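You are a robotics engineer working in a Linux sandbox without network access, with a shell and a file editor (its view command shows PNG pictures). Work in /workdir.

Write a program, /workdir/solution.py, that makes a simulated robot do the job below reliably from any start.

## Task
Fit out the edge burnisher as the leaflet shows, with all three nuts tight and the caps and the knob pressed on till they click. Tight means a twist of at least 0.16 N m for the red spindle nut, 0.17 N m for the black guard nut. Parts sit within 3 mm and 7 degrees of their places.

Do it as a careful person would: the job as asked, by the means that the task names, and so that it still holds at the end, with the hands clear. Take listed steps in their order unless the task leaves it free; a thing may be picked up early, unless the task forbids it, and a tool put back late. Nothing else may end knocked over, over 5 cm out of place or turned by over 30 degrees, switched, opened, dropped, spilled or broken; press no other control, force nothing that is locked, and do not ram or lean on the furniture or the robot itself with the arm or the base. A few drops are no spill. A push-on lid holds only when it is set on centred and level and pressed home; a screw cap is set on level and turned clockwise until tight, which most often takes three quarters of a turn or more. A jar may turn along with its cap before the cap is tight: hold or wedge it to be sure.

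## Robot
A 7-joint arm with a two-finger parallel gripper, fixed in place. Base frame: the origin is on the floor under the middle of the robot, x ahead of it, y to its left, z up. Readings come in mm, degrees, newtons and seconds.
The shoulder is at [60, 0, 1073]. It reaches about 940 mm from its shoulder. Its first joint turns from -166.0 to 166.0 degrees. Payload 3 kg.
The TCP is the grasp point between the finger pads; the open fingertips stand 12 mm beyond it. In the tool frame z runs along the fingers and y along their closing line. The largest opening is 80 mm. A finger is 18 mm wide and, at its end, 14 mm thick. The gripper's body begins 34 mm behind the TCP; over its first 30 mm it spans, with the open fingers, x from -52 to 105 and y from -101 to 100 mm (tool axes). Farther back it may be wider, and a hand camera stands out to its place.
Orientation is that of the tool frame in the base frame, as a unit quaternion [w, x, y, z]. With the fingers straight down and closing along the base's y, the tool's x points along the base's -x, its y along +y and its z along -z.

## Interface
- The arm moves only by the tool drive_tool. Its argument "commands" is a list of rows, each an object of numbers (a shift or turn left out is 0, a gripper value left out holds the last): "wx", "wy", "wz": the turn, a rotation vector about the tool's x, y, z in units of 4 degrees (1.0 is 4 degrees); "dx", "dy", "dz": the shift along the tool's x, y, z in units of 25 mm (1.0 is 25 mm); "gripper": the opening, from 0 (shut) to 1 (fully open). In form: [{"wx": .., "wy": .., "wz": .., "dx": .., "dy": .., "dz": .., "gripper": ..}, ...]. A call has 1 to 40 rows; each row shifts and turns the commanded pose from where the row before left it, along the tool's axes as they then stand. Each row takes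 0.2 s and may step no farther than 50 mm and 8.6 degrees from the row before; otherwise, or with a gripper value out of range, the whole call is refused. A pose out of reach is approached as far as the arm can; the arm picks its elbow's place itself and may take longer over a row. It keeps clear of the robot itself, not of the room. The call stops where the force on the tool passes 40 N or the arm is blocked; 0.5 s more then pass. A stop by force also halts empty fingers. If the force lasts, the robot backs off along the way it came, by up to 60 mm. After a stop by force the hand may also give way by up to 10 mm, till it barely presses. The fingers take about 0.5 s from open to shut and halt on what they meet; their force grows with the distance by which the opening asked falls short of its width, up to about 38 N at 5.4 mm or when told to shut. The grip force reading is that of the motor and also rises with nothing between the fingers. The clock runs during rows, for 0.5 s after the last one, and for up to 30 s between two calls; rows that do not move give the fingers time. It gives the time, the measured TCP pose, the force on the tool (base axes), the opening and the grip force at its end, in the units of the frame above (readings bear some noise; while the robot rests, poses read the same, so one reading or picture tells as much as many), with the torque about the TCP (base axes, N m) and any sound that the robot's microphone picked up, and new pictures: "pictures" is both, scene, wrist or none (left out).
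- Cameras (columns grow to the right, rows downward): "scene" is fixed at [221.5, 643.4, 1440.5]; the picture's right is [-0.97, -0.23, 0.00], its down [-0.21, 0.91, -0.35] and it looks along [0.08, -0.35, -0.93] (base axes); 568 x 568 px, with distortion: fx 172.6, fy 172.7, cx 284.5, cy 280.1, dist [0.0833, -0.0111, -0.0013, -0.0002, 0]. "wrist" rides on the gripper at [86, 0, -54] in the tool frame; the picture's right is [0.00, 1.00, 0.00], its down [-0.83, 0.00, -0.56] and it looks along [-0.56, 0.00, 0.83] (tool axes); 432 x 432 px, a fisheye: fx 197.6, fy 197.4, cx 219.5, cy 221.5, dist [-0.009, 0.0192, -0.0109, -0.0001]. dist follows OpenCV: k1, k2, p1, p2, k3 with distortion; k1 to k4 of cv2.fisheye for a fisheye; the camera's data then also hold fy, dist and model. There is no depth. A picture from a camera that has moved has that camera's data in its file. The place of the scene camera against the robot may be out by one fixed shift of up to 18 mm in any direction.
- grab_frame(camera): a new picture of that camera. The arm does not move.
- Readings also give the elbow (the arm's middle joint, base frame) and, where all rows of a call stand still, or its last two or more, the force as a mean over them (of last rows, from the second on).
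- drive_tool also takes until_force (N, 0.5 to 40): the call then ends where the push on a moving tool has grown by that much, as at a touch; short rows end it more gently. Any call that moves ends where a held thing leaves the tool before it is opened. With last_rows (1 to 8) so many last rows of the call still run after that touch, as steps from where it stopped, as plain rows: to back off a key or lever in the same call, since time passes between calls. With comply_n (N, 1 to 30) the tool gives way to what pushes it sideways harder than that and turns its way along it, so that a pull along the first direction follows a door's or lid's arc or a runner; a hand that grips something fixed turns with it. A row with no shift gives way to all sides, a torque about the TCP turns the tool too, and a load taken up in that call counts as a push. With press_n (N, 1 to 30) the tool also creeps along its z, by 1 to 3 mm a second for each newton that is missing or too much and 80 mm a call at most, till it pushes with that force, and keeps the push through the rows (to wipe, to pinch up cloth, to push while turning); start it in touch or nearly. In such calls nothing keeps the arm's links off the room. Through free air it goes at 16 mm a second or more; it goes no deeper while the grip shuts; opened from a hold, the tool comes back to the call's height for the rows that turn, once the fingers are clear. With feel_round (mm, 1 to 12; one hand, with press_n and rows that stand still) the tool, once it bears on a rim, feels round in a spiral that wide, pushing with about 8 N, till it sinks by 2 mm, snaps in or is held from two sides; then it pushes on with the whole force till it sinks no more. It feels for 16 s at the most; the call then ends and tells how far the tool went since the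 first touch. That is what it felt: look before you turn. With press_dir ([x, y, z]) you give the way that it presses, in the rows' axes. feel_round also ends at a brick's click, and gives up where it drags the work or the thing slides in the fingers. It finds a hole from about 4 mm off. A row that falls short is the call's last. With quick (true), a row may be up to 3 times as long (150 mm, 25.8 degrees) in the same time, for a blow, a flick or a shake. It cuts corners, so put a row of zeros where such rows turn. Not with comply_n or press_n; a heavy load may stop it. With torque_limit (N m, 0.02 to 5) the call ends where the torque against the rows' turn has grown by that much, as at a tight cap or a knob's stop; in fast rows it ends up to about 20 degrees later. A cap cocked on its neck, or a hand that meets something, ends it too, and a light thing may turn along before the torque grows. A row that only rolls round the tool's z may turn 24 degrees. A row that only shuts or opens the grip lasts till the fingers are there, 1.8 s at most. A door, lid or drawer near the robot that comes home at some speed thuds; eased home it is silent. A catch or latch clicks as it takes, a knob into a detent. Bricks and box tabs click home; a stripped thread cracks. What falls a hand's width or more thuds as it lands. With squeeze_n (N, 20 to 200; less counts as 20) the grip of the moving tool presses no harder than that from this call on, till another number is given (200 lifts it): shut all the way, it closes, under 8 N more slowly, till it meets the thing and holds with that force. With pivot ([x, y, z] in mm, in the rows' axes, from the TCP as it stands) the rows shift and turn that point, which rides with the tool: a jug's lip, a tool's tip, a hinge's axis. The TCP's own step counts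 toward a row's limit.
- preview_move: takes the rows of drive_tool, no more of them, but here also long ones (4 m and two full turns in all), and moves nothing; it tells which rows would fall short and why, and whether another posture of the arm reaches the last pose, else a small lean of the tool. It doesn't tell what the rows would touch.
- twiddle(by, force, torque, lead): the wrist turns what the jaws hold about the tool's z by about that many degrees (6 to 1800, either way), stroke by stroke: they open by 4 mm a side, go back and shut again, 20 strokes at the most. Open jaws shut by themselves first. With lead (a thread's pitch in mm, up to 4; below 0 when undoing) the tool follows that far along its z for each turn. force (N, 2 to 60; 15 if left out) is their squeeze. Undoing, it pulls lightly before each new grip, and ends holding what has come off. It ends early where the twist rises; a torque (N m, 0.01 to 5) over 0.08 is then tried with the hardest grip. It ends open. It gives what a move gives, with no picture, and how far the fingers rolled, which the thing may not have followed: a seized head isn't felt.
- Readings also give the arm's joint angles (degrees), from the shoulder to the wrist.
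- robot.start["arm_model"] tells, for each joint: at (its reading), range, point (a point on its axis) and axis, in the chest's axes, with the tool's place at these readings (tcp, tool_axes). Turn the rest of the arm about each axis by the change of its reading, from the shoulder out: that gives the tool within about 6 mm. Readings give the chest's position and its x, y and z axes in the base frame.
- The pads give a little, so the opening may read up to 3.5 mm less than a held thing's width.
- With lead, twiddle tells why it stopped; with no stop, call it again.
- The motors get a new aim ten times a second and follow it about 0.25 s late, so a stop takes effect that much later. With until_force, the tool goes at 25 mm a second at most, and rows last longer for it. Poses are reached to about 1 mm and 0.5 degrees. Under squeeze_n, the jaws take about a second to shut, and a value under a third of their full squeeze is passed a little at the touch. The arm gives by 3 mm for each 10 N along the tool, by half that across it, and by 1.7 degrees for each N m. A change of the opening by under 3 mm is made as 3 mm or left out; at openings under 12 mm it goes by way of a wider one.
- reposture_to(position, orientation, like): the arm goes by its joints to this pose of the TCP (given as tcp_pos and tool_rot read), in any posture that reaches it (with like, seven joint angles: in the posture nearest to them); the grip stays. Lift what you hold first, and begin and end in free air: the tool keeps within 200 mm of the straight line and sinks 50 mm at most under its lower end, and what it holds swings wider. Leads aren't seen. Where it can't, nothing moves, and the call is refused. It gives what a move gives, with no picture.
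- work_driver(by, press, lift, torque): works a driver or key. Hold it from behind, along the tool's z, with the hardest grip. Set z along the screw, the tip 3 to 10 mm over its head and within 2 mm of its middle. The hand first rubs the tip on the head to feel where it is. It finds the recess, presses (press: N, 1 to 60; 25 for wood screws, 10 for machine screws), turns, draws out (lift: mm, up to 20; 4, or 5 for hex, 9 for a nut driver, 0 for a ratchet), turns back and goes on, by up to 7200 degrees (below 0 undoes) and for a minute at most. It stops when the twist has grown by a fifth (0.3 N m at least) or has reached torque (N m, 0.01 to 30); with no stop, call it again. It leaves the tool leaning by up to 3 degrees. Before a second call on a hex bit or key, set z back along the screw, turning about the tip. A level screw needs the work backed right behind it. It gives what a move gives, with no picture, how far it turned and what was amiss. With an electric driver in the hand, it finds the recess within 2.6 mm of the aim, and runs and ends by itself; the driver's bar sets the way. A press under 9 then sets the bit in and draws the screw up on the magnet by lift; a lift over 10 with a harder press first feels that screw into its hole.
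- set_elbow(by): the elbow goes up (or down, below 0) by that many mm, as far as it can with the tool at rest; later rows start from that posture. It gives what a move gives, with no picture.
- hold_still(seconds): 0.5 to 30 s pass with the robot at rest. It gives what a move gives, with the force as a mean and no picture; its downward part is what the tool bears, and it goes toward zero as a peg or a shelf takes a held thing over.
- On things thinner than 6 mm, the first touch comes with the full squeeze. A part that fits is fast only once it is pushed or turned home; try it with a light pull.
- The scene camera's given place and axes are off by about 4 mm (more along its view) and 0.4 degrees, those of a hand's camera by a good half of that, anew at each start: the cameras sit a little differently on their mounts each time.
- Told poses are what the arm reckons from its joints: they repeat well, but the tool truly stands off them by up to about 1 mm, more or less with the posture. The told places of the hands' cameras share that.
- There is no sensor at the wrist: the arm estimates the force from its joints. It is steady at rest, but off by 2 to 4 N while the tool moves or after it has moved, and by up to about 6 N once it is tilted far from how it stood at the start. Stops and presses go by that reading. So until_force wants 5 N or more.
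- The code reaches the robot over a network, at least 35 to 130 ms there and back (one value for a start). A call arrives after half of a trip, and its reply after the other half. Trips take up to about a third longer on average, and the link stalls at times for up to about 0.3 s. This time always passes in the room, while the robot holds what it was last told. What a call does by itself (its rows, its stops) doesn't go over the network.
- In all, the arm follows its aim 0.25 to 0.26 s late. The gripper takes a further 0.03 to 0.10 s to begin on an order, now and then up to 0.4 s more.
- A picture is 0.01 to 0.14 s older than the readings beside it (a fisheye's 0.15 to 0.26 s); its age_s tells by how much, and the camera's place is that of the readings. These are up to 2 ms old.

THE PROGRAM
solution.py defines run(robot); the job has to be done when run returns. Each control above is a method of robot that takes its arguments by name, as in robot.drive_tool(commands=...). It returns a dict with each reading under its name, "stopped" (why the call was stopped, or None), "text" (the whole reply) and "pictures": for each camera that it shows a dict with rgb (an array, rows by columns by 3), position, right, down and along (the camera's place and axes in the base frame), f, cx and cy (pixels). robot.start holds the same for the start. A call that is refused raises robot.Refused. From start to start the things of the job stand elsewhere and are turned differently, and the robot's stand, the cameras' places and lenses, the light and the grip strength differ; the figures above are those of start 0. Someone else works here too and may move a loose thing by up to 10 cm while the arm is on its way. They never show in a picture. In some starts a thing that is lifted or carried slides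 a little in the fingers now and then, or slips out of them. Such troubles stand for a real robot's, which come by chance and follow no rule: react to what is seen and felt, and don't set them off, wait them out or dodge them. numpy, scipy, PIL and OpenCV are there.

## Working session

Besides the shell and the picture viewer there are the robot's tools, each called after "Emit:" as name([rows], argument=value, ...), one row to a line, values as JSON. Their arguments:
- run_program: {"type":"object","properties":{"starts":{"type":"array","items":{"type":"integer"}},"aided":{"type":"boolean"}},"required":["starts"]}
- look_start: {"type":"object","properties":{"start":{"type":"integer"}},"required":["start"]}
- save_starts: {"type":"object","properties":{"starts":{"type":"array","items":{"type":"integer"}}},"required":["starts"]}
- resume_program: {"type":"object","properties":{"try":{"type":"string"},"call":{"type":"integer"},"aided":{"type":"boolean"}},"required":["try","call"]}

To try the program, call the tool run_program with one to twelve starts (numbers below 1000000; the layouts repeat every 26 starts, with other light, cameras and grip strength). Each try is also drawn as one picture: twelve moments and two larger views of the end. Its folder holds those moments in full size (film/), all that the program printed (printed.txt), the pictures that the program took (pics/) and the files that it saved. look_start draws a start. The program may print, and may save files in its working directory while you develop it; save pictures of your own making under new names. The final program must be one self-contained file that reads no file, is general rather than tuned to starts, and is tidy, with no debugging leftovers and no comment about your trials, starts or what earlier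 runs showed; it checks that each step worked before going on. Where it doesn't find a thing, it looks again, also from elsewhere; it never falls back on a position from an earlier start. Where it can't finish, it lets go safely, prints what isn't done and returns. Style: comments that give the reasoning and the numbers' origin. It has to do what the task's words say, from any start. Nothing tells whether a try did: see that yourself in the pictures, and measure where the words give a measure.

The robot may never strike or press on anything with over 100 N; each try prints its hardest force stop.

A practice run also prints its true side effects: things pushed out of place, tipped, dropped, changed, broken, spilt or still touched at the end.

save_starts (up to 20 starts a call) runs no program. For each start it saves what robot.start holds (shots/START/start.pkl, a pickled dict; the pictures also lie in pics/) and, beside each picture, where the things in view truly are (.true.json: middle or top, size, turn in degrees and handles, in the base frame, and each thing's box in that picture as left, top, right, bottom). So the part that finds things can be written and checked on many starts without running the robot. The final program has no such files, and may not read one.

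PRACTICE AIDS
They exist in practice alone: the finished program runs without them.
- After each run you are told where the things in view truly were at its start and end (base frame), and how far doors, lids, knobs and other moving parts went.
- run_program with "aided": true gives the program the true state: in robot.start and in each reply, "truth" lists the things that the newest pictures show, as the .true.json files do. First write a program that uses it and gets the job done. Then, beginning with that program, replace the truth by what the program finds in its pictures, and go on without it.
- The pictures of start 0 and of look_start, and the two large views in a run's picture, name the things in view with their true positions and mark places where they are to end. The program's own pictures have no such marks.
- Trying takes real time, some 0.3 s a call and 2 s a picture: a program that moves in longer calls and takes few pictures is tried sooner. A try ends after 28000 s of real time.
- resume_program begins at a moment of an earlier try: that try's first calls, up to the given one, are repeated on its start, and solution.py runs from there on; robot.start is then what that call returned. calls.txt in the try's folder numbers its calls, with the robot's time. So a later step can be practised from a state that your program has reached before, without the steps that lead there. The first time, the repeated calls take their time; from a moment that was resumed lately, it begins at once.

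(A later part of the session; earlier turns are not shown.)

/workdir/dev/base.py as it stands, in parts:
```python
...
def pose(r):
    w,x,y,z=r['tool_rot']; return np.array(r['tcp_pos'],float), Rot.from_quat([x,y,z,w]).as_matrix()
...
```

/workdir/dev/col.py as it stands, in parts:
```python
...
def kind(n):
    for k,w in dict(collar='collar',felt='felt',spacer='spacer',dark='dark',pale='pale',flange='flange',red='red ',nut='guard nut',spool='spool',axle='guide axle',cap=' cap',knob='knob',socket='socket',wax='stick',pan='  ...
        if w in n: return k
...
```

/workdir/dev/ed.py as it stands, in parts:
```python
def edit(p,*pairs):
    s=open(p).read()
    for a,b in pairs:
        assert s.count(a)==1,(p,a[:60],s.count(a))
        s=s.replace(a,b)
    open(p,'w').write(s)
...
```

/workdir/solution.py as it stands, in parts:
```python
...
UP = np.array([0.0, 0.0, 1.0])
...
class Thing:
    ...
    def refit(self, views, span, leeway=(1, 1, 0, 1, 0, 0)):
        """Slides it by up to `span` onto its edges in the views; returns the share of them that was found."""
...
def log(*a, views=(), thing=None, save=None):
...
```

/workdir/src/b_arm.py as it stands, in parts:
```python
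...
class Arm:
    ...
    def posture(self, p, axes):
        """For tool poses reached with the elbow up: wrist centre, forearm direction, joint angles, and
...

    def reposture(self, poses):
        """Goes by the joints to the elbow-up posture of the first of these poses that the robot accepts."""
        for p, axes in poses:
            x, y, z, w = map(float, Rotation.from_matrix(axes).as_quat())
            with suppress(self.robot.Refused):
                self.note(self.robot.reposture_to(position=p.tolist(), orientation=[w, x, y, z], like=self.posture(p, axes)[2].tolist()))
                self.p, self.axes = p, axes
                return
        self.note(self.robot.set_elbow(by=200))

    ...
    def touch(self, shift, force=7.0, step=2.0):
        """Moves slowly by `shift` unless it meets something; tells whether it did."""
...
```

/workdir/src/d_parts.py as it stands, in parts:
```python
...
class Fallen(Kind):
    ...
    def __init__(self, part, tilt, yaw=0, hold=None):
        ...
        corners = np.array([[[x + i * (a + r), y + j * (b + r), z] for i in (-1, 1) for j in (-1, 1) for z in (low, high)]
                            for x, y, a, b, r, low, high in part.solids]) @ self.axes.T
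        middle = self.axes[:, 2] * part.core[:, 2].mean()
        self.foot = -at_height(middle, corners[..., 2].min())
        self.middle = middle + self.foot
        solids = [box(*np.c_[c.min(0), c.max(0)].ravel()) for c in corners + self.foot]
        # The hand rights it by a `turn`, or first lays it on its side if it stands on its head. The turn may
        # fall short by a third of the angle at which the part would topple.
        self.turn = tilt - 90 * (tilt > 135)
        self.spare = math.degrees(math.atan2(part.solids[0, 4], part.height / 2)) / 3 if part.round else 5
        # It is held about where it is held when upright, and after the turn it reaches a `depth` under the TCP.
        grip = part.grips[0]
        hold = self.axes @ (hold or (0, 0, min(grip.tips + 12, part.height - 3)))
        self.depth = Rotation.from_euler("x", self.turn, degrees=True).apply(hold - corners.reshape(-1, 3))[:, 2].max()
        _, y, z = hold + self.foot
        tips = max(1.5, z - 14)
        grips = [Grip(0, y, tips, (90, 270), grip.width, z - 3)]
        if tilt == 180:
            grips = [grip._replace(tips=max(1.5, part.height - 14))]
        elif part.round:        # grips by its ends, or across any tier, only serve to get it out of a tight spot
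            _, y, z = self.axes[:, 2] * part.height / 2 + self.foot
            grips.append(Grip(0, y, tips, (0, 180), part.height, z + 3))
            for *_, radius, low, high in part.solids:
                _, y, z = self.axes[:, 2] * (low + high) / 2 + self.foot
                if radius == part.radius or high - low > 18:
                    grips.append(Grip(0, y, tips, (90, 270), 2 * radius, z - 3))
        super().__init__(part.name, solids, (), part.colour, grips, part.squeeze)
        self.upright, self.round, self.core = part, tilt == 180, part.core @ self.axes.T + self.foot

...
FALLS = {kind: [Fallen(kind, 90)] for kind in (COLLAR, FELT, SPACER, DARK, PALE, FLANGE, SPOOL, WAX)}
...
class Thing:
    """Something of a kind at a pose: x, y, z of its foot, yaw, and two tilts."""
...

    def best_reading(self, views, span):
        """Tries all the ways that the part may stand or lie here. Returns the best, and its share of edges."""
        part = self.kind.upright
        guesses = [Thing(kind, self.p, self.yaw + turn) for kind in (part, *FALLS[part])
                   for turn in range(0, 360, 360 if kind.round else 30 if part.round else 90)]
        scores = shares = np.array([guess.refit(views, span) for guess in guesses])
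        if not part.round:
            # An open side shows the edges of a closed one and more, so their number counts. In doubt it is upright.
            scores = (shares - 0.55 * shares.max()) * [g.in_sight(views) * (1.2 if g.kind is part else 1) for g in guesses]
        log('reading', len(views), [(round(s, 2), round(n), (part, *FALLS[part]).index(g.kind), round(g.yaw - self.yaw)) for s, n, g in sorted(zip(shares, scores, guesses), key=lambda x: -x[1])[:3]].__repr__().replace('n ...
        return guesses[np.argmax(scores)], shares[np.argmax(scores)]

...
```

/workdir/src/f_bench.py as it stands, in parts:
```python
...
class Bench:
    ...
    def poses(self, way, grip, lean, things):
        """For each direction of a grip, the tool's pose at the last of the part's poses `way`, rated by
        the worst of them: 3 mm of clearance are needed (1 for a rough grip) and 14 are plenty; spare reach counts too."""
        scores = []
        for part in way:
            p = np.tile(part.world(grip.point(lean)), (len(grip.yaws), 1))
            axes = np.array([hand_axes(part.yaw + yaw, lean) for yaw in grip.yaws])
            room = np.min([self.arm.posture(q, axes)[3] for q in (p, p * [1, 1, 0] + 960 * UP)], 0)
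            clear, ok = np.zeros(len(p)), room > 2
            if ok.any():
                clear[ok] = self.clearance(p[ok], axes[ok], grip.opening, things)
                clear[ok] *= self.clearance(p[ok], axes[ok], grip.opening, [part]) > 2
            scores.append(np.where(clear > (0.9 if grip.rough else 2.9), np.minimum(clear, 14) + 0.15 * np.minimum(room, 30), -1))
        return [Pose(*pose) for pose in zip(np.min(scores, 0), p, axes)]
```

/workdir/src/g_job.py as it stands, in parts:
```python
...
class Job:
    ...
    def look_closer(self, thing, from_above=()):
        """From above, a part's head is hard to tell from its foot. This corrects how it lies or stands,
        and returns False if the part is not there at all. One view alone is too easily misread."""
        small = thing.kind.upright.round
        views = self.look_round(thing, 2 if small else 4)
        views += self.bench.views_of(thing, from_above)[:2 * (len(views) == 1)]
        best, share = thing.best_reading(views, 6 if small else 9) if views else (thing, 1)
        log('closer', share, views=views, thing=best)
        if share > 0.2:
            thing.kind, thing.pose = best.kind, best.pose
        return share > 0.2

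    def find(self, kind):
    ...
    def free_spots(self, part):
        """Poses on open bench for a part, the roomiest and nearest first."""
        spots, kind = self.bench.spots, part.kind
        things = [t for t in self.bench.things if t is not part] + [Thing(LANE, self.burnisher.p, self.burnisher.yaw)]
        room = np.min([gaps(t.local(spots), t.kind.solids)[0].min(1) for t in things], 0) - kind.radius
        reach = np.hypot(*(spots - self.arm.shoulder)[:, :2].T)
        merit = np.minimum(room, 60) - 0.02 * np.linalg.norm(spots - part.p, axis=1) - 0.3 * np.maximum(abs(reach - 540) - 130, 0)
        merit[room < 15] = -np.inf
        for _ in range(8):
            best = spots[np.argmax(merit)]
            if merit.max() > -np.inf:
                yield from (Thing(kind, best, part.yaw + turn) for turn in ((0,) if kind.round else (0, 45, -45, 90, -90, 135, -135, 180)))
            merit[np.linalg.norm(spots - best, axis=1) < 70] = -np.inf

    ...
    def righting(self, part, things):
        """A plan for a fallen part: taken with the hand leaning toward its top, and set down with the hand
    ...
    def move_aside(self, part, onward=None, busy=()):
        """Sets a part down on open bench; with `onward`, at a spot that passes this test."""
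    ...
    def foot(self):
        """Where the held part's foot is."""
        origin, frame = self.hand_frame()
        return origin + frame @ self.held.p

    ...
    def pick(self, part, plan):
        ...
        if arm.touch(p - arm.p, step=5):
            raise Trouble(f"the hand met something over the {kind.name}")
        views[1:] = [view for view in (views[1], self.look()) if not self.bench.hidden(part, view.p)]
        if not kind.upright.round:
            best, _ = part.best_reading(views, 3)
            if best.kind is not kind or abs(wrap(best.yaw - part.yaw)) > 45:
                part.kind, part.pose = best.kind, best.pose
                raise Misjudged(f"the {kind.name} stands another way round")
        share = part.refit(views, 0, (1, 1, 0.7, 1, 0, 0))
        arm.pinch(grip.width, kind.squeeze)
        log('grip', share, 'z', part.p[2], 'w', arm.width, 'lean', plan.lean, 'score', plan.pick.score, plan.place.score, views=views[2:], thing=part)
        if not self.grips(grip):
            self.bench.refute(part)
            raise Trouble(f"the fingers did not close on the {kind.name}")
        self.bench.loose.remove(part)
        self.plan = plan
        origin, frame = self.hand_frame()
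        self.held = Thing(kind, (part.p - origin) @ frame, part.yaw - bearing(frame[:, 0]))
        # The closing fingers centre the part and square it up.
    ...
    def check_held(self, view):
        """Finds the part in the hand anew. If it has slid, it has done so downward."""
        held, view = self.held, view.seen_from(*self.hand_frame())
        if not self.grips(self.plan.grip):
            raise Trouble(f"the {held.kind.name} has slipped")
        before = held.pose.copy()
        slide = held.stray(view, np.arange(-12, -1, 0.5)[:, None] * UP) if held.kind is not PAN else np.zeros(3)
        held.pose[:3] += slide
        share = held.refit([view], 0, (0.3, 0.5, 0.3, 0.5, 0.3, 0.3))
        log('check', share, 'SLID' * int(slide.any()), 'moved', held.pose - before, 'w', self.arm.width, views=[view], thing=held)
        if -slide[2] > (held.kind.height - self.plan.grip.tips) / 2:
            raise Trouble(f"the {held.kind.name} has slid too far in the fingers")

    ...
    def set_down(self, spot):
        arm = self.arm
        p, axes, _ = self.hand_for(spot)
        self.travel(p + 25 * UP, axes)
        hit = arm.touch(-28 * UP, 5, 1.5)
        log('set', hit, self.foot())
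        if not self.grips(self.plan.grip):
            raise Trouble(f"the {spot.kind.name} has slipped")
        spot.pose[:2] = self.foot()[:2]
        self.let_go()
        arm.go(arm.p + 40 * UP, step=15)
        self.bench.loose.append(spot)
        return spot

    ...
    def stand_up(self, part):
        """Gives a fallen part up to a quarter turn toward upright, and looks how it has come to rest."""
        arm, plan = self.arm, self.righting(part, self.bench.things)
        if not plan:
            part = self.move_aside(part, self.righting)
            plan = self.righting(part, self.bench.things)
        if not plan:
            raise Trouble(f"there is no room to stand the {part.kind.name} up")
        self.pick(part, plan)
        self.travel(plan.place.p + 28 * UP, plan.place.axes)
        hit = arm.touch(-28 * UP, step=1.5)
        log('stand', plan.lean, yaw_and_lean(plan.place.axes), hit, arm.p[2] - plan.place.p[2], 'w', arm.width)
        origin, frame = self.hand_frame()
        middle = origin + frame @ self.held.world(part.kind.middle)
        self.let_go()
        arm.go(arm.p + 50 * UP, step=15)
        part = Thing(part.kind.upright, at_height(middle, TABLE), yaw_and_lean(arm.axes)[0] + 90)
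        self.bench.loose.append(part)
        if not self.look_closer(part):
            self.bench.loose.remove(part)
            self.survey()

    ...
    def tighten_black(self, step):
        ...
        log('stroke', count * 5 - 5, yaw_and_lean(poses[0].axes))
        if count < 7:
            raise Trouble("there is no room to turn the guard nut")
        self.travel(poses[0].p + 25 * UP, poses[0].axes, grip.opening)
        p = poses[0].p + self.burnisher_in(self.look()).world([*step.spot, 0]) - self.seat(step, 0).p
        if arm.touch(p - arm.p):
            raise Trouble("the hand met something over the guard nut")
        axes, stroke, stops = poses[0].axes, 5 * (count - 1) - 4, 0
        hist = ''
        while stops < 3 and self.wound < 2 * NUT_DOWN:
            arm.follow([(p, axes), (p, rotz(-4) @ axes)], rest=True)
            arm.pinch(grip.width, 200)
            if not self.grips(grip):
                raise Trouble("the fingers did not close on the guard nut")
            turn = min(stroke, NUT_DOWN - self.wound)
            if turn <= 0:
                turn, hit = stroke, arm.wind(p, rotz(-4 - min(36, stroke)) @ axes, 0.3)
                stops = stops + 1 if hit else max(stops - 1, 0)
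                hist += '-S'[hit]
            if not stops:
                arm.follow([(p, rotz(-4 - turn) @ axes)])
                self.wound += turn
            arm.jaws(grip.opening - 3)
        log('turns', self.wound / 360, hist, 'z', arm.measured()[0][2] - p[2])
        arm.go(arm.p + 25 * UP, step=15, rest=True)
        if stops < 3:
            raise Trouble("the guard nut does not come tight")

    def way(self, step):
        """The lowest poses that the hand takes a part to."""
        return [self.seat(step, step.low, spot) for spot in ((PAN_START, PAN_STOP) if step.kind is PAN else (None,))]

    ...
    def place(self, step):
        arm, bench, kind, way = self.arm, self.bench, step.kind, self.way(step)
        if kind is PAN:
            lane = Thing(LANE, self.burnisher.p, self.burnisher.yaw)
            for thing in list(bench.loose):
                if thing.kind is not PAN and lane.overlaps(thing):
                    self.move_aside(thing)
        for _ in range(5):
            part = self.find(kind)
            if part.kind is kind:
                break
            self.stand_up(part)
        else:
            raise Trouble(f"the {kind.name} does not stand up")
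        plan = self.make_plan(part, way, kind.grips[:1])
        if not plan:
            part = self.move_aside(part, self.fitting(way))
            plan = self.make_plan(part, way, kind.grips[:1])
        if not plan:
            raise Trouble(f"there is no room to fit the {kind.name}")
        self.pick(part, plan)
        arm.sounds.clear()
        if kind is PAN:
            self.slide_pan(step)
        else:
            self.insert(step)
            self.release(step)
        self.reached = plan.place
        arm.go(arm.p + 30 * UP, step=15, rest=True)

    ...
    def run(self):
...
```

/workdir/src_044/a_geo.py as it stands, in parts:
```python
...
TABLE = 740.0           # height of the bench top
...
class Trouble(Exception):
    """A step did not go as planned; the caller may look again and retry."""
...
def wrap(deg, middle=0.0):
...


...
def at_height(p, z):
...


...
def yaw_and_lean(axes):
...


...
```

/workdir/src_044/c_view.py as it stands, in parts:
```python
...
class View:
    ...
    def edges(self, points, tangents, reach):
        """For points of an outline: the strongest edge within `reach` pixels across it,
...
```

```bash
cd /workdir; cat > /tmp/e.py <<'E'
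exec(open('dev/ed.py').read())
edit('src/g_job.py',
('''        if not plan:
            part = self.move_aside(part, self.righting)
            plan = self.righting(part, self.bench.things)
        if not plan:
            raise Trouble(f"there is no room to stand the {part.kind.name} up")
''','''        if not plan:
            return self.move_aside(part, self.righting)
'''),
('''        part = Thing(part.kind.upright, at_height(middle, TABLE), yaw_and_lean(arm.axes)[0] + 90)
        self.bench.loose.append(part)
        if not self.look_closer(part):
''','''        upright = part.kind.upright
        part = Thing(FALLS[upright][0] if part.kind.on_head else upright, at_height(middle, TABLE),
                     yaw_and_lean(arm.axes)[0] - 90 * np.sign(plan.lean))
        self.bench.loose.append(part)
        if not self.look_closer(part):
'''),
("        for _ in range(5):\n            part = self.find(kind)","        for _ in range(8):\n            part = self.find(kind)"),
("thing.best_reading(views, 6 if small else 9)","thing.best_reading(views, 6 if small else 9, 1 if from_above else 1.25)"),
('"""Gives a fallen part up to a quarter turn toward upright, and looks how it has come to rest."""','''"""Gives a fallen part up to a quarter turn toward upright, and looks how it has come to rest.
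        Where there is no room for that, it only moves the part to a spot that has it."""'''))
edit('src/d_parts.py',
("        self.turn = tilt - 90 * (tilt > 135)\n","        self.on_head = tilt > 135\n        self.turn = tilt - 90 * self.on_head\n"),
("def best_reading(self, views, span):","def best_reading(self, views, span, trust=1.0):"),
('''Returns the best, and its share of edges."""''','''Returns the best, and its share of edges.
        `trust` favours the readings that are like the present one: on an end, or lying about the same way."""'''),
('''        if not part.round:
            # An open side''','''        if part.round:
            alike = [g.kind.round == self.kind.round and abs(wrap(g.yaw - self.yaw)) < 60 for g in guesses]
            scores = shares * np.where(alike, trust, 1)
        else:
            # An open side'''),
("        scores = shares = np.array(","        shares = np.array("))
E
python3 /tmp/e.py; sh dev/build.sh; grep -n "c72[0-9] \|c71[0-9] " runs/044_start61/log.txt | cut -c1-150; grep -h -B3 "TROUBLE.*\(out of reach\|blocked\)" runs/044_*/log.txt runs/047_*/log.txt runs/045_start78/log.txt | grep -v "NEW\|STOPPED" | cut -c1-220 | head -40
```

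```text
181:1522 c711 p077 look guide spool share 0.81 colour 0.39 moved [-1.74 -1.43 0 0 0 0] ERR [-1.6 -1.8 -0.1]
182:1528 c715 p078 near 0.78 0.37 ERR [-1.6 -1.8 -0.1]
183:1533 c718 p079 grip 0.41 z 740.18 w 25.40 lean 0 score 14.71 18.50 ERR [-1.6 -1.8 0.1]
184:1534 c720  NEW white guide spool [586 271 891] [26 25 32] tcp [768 352 791]
185:1540 c722 p080 check 0.19  moved [0.19 -0.04 0.34 0 0.05 0.14] w 25.40 ERR [1.4 -1.3 0.9]
186:1540 c722  deck [0.1 0.49 0.44] 0.02
187:1548 c729  aim [-0.01 0.31 51.18]
910 c431  stand 46 [-210 -44] True 3.10 w 54.00
913 c433  route [-5.46 16.36] [93.59 723.31 870.1 56.4 -43.98] [101.19 610.7 810 -41.21 0]
918 c434  TROUBLE guard: stopped in row 20: the arm was blocked (arm near the robot's body) at [-54.6 601.1 870] [65.76 -0.12] [122.4 28.5 -22.4 113.5 16.4 40.9 24.2]
--
2589 c1294 p133 grip 0.67 z 740.16 w 15.20 lean -30 score 18.50 18.50 ERR [-0.1 -1.3 -0.2]
2605 c1300  stand -30 [-110 51.71] False 0.09 w 15.20
2608 c1302  route [-111.61 -310] [13.51 607.77 806.48 236.56 51.68] [8.73 577.93 810 61.33 0]
2612 c1303  TROUBLE axle cap: a pose is out of reach at [637.5 108.5 808.4] [-214.83 22.12] [27.7 47.8 -11.6 88.1 162.9 -32.5 69.3]
--
2755 c1381  TROUBLE axle cap: stopped in row 29: the held thing left the tool at [720.3 101.1 799] [-122.88 50.7] [-66 98.9 70.2 106.9 -81.9 25.8 -208.8]
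2755 c1381  == axle cap
2760 c1385  TROUBLE axle cap: a pose is out of reach at [704.6 131.4 980.2] [-111.94 47.1] [-66.5 98.8 93.7 112.1 -75.9 53.9 -208.9]
--
2558 c1204  stand -20 [-130 57.05] True 7.30 w 25.30
2561 c1206  route [-170 -298] [-17.96 452.73 820.3 248 57.04] [-26.5 431.82 810 76.54 0]
2567 c1207  TROUBLE guide spool: a pose is out of reach at [453.9 -183.7 834.6] [82.74 10.52] [-13.6 28.9 -4.4 117.2 164.8 -32.5 92.7]
--
3094 c1558 p148 grip 0.57 z 740.54 w 24.30 lean 0 score 18.50 17.40 ERR [-0.2 -0.2 0.4]
3095 c1559  route [-153.05 -314] [75.04 668.12 791 49.64 -0.13] [30.56 746.85 875 236.7 70]
3102 c1560  TROUBLE guide spool: a pose is out of reach at [645.9 379.9 966] [-100.98 66.14] [-19 70.3 61.3 73.6 -164.9 -32.3 -89.9]
--
4371 c2265 p223 grip 0.53 z 740.23 w 20.00 lean 0 score 18.50 9.50 ERR [0.3 -0.7 0]
4372 c2266  route [-322 -322] [17.01 640.18 811.5 47.98 0.02] [51.63 751.75 895 -242.77 70]
4382 c2267  TROUBLE wax stick: a pose is out of reach at [510.3 531.2 969.7] [-176.6 65.98] [101.8 69.6 -61.3 73.8 164.9 -32.8 89.3]
4382 c2267  == wax stick
4386 c2272  route [-326 -322] [49.7 600 1084.7 -226.3 65.98] [59.86 515.8 810.67 13.19 0]
4390 c2273  TROUBLE wax stick: a pose is out of reach at [447.9 456.8 1084.8] [-122.07 37.67] [10.2 18.2 46 97.2 164.8 -32.7 2.4]
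4390 c2273  == wax stick
4393 c2278  TROUBLE wax stick: a pose is out of reach at [448 456.7 1086.7] [-122.07 37.67] [10.1 18.1 46.2 97 164.8 -33 2.4]
4393 c2278  == wax stick
4397 c2283  TROUBLE wax stick: a pose is out of reach at [447.7 456.6 1089.9] [-122.07 38.23] [9.4 17.7 46.9 97.3 164.8 -32.7 2.5]
4397 c2283  == wax stick
4400 c2288  TROUBLE wax stick: a pose is out of reach at [447.2 456.1 1092.1] [-122.07 38.23] [9 17.6 47.3 97.2 164.7 -33 2.5]
4400 c2288  == wax stick
4404 c2293  TROUBLE wax stick: a pose is out of reach at [447.1 456.1 1095.1] [-122.01 38.73] [8.5 17.2 47.8 97.4 164.8 -32.7 2.5]
4404 c2293  == wax stick
4407 c2298  TROUBLE wax stick: a pose is out of reach at [446.5 455.6 1097.4] [-122.01 38.73] [8.1 17.1 48.3 97.3 164.7 -33 2.5]
4407 c2298  == wax stick
4411 c2303  TROUBLE wax stick: a pose is out of reach at [446.5 455.9 1100.4] [-122.01 39.04] [7.5 16.7 48.8 97.5 164.8 -32.7 2.5]
```

```bash
cd /workdir; cat > /tmp/e.py <<'E'
exec(open('dev/ed.py').read())
edit('src/f_bench.py',
('''            room = np.min([self.arm.posture(q, axes)[3] for q in (p, p * [1, 1, 0] + 960 * UP)], 0)
''','''            room = self.arm.room(p, axes)
'''))
edit('src/b_arm.py',('''    def reposture(self, poses):''','''    def room(self, p, axes):
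        """The room left at tool poses, and on the way there: from above, and with the hand upright at first,
        where the last joint alone has to make the turn."""
        _, _, q, room = self.posture(p, axes)
        out, side = p - self.shoulder, axes[..., 1]
        turn = wrap(np.degrees(np.arctan2(-side[:, 0], side[:, 1]) - np.arctan2(out[:, 1], out[:, 0])), -q[:, 6])
        return np.min([room, self.posture(p * [1, 1, 0] + 960 * UP, axes)[3], 167 - abs(turn - 45)], 0)

    def reposture(self, poses):'''))
edit('src/g_job.py',
("""        hit = arm.touch(-28 * UP, 5, 1.5)
        log('set', hit, self.foot())""","""        arm.touch(-28 * UP, 5, 1.5)
        log('set', self.foot())"""),
("""        hit = arm.touch(-28 * UP, step=1.5)
        log('stand', plan.lean, yaw_and_lean(plan.place.axes), hit,""","""        arm.touch(-28 * UP, step=1.5)
        log('stand', plan.lean, yaw_and_lean(plan.place.axes),"""),
("        hist = ''\n",""),("                hist += '-S'[hit]\n",""),("self.wound / 360, hist,","self.wound / 360,"),
("        before = held.pose.copy()\n",""),
("        share = held.refit([view], 0, (0.3","        held.refit([view], 0, (0.3"),
("log('check', share, 'SLID' * int(slide.any()), 'moved', held.pose - before,","log('check', 'SLID' * int(slide.any()),"),
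("        share = part.refit(views, 0, (1, 1, 0.7, 1, 0, 0))","        part.refit(views, 0, (1, 1, 0.7, 1, 0, 0))"),
("log('grip', share,","log('grip',"))
E
python3 /tmp/e.py; cat > dev/final.py <<'E'
import ast,glob
s=''.join(open(f).read() for f in sorted(glob.glob('/workdir/src/[a-s]_*.py')))
def islog(n): return isinstance(n,ast.Expr) and isinstance(n.value,ast.Call) and getattr(n.value.func,'id','')=='log' or isinstance(n,(ast.If,ast.For)) and not n.orelse and all(map(islog,n.body))
drop={i for n in ast.walk(ast.parse(s)) if islog(n) for i in range(n.lineno,n.end_lineno+1)}
s=''.join(l for i,l in enumerate(s.splitlines(True),1) if i not in drop).rstrip('\n')+'\n\n\ndef run(robot):\n    Job(robot).run()\n'
open('/workdir/solution.py','w').write(s); print(len(s.splitlines()),'lines; longest',max(map(len,s.splitlines())))
E
python3 dev/final.py; python3 -m pyflakes solution.py 2>&1 | head; sh dev/build.sh
```

```text
1638 lines; longest 139
python3.13: No module named pyflakes
```

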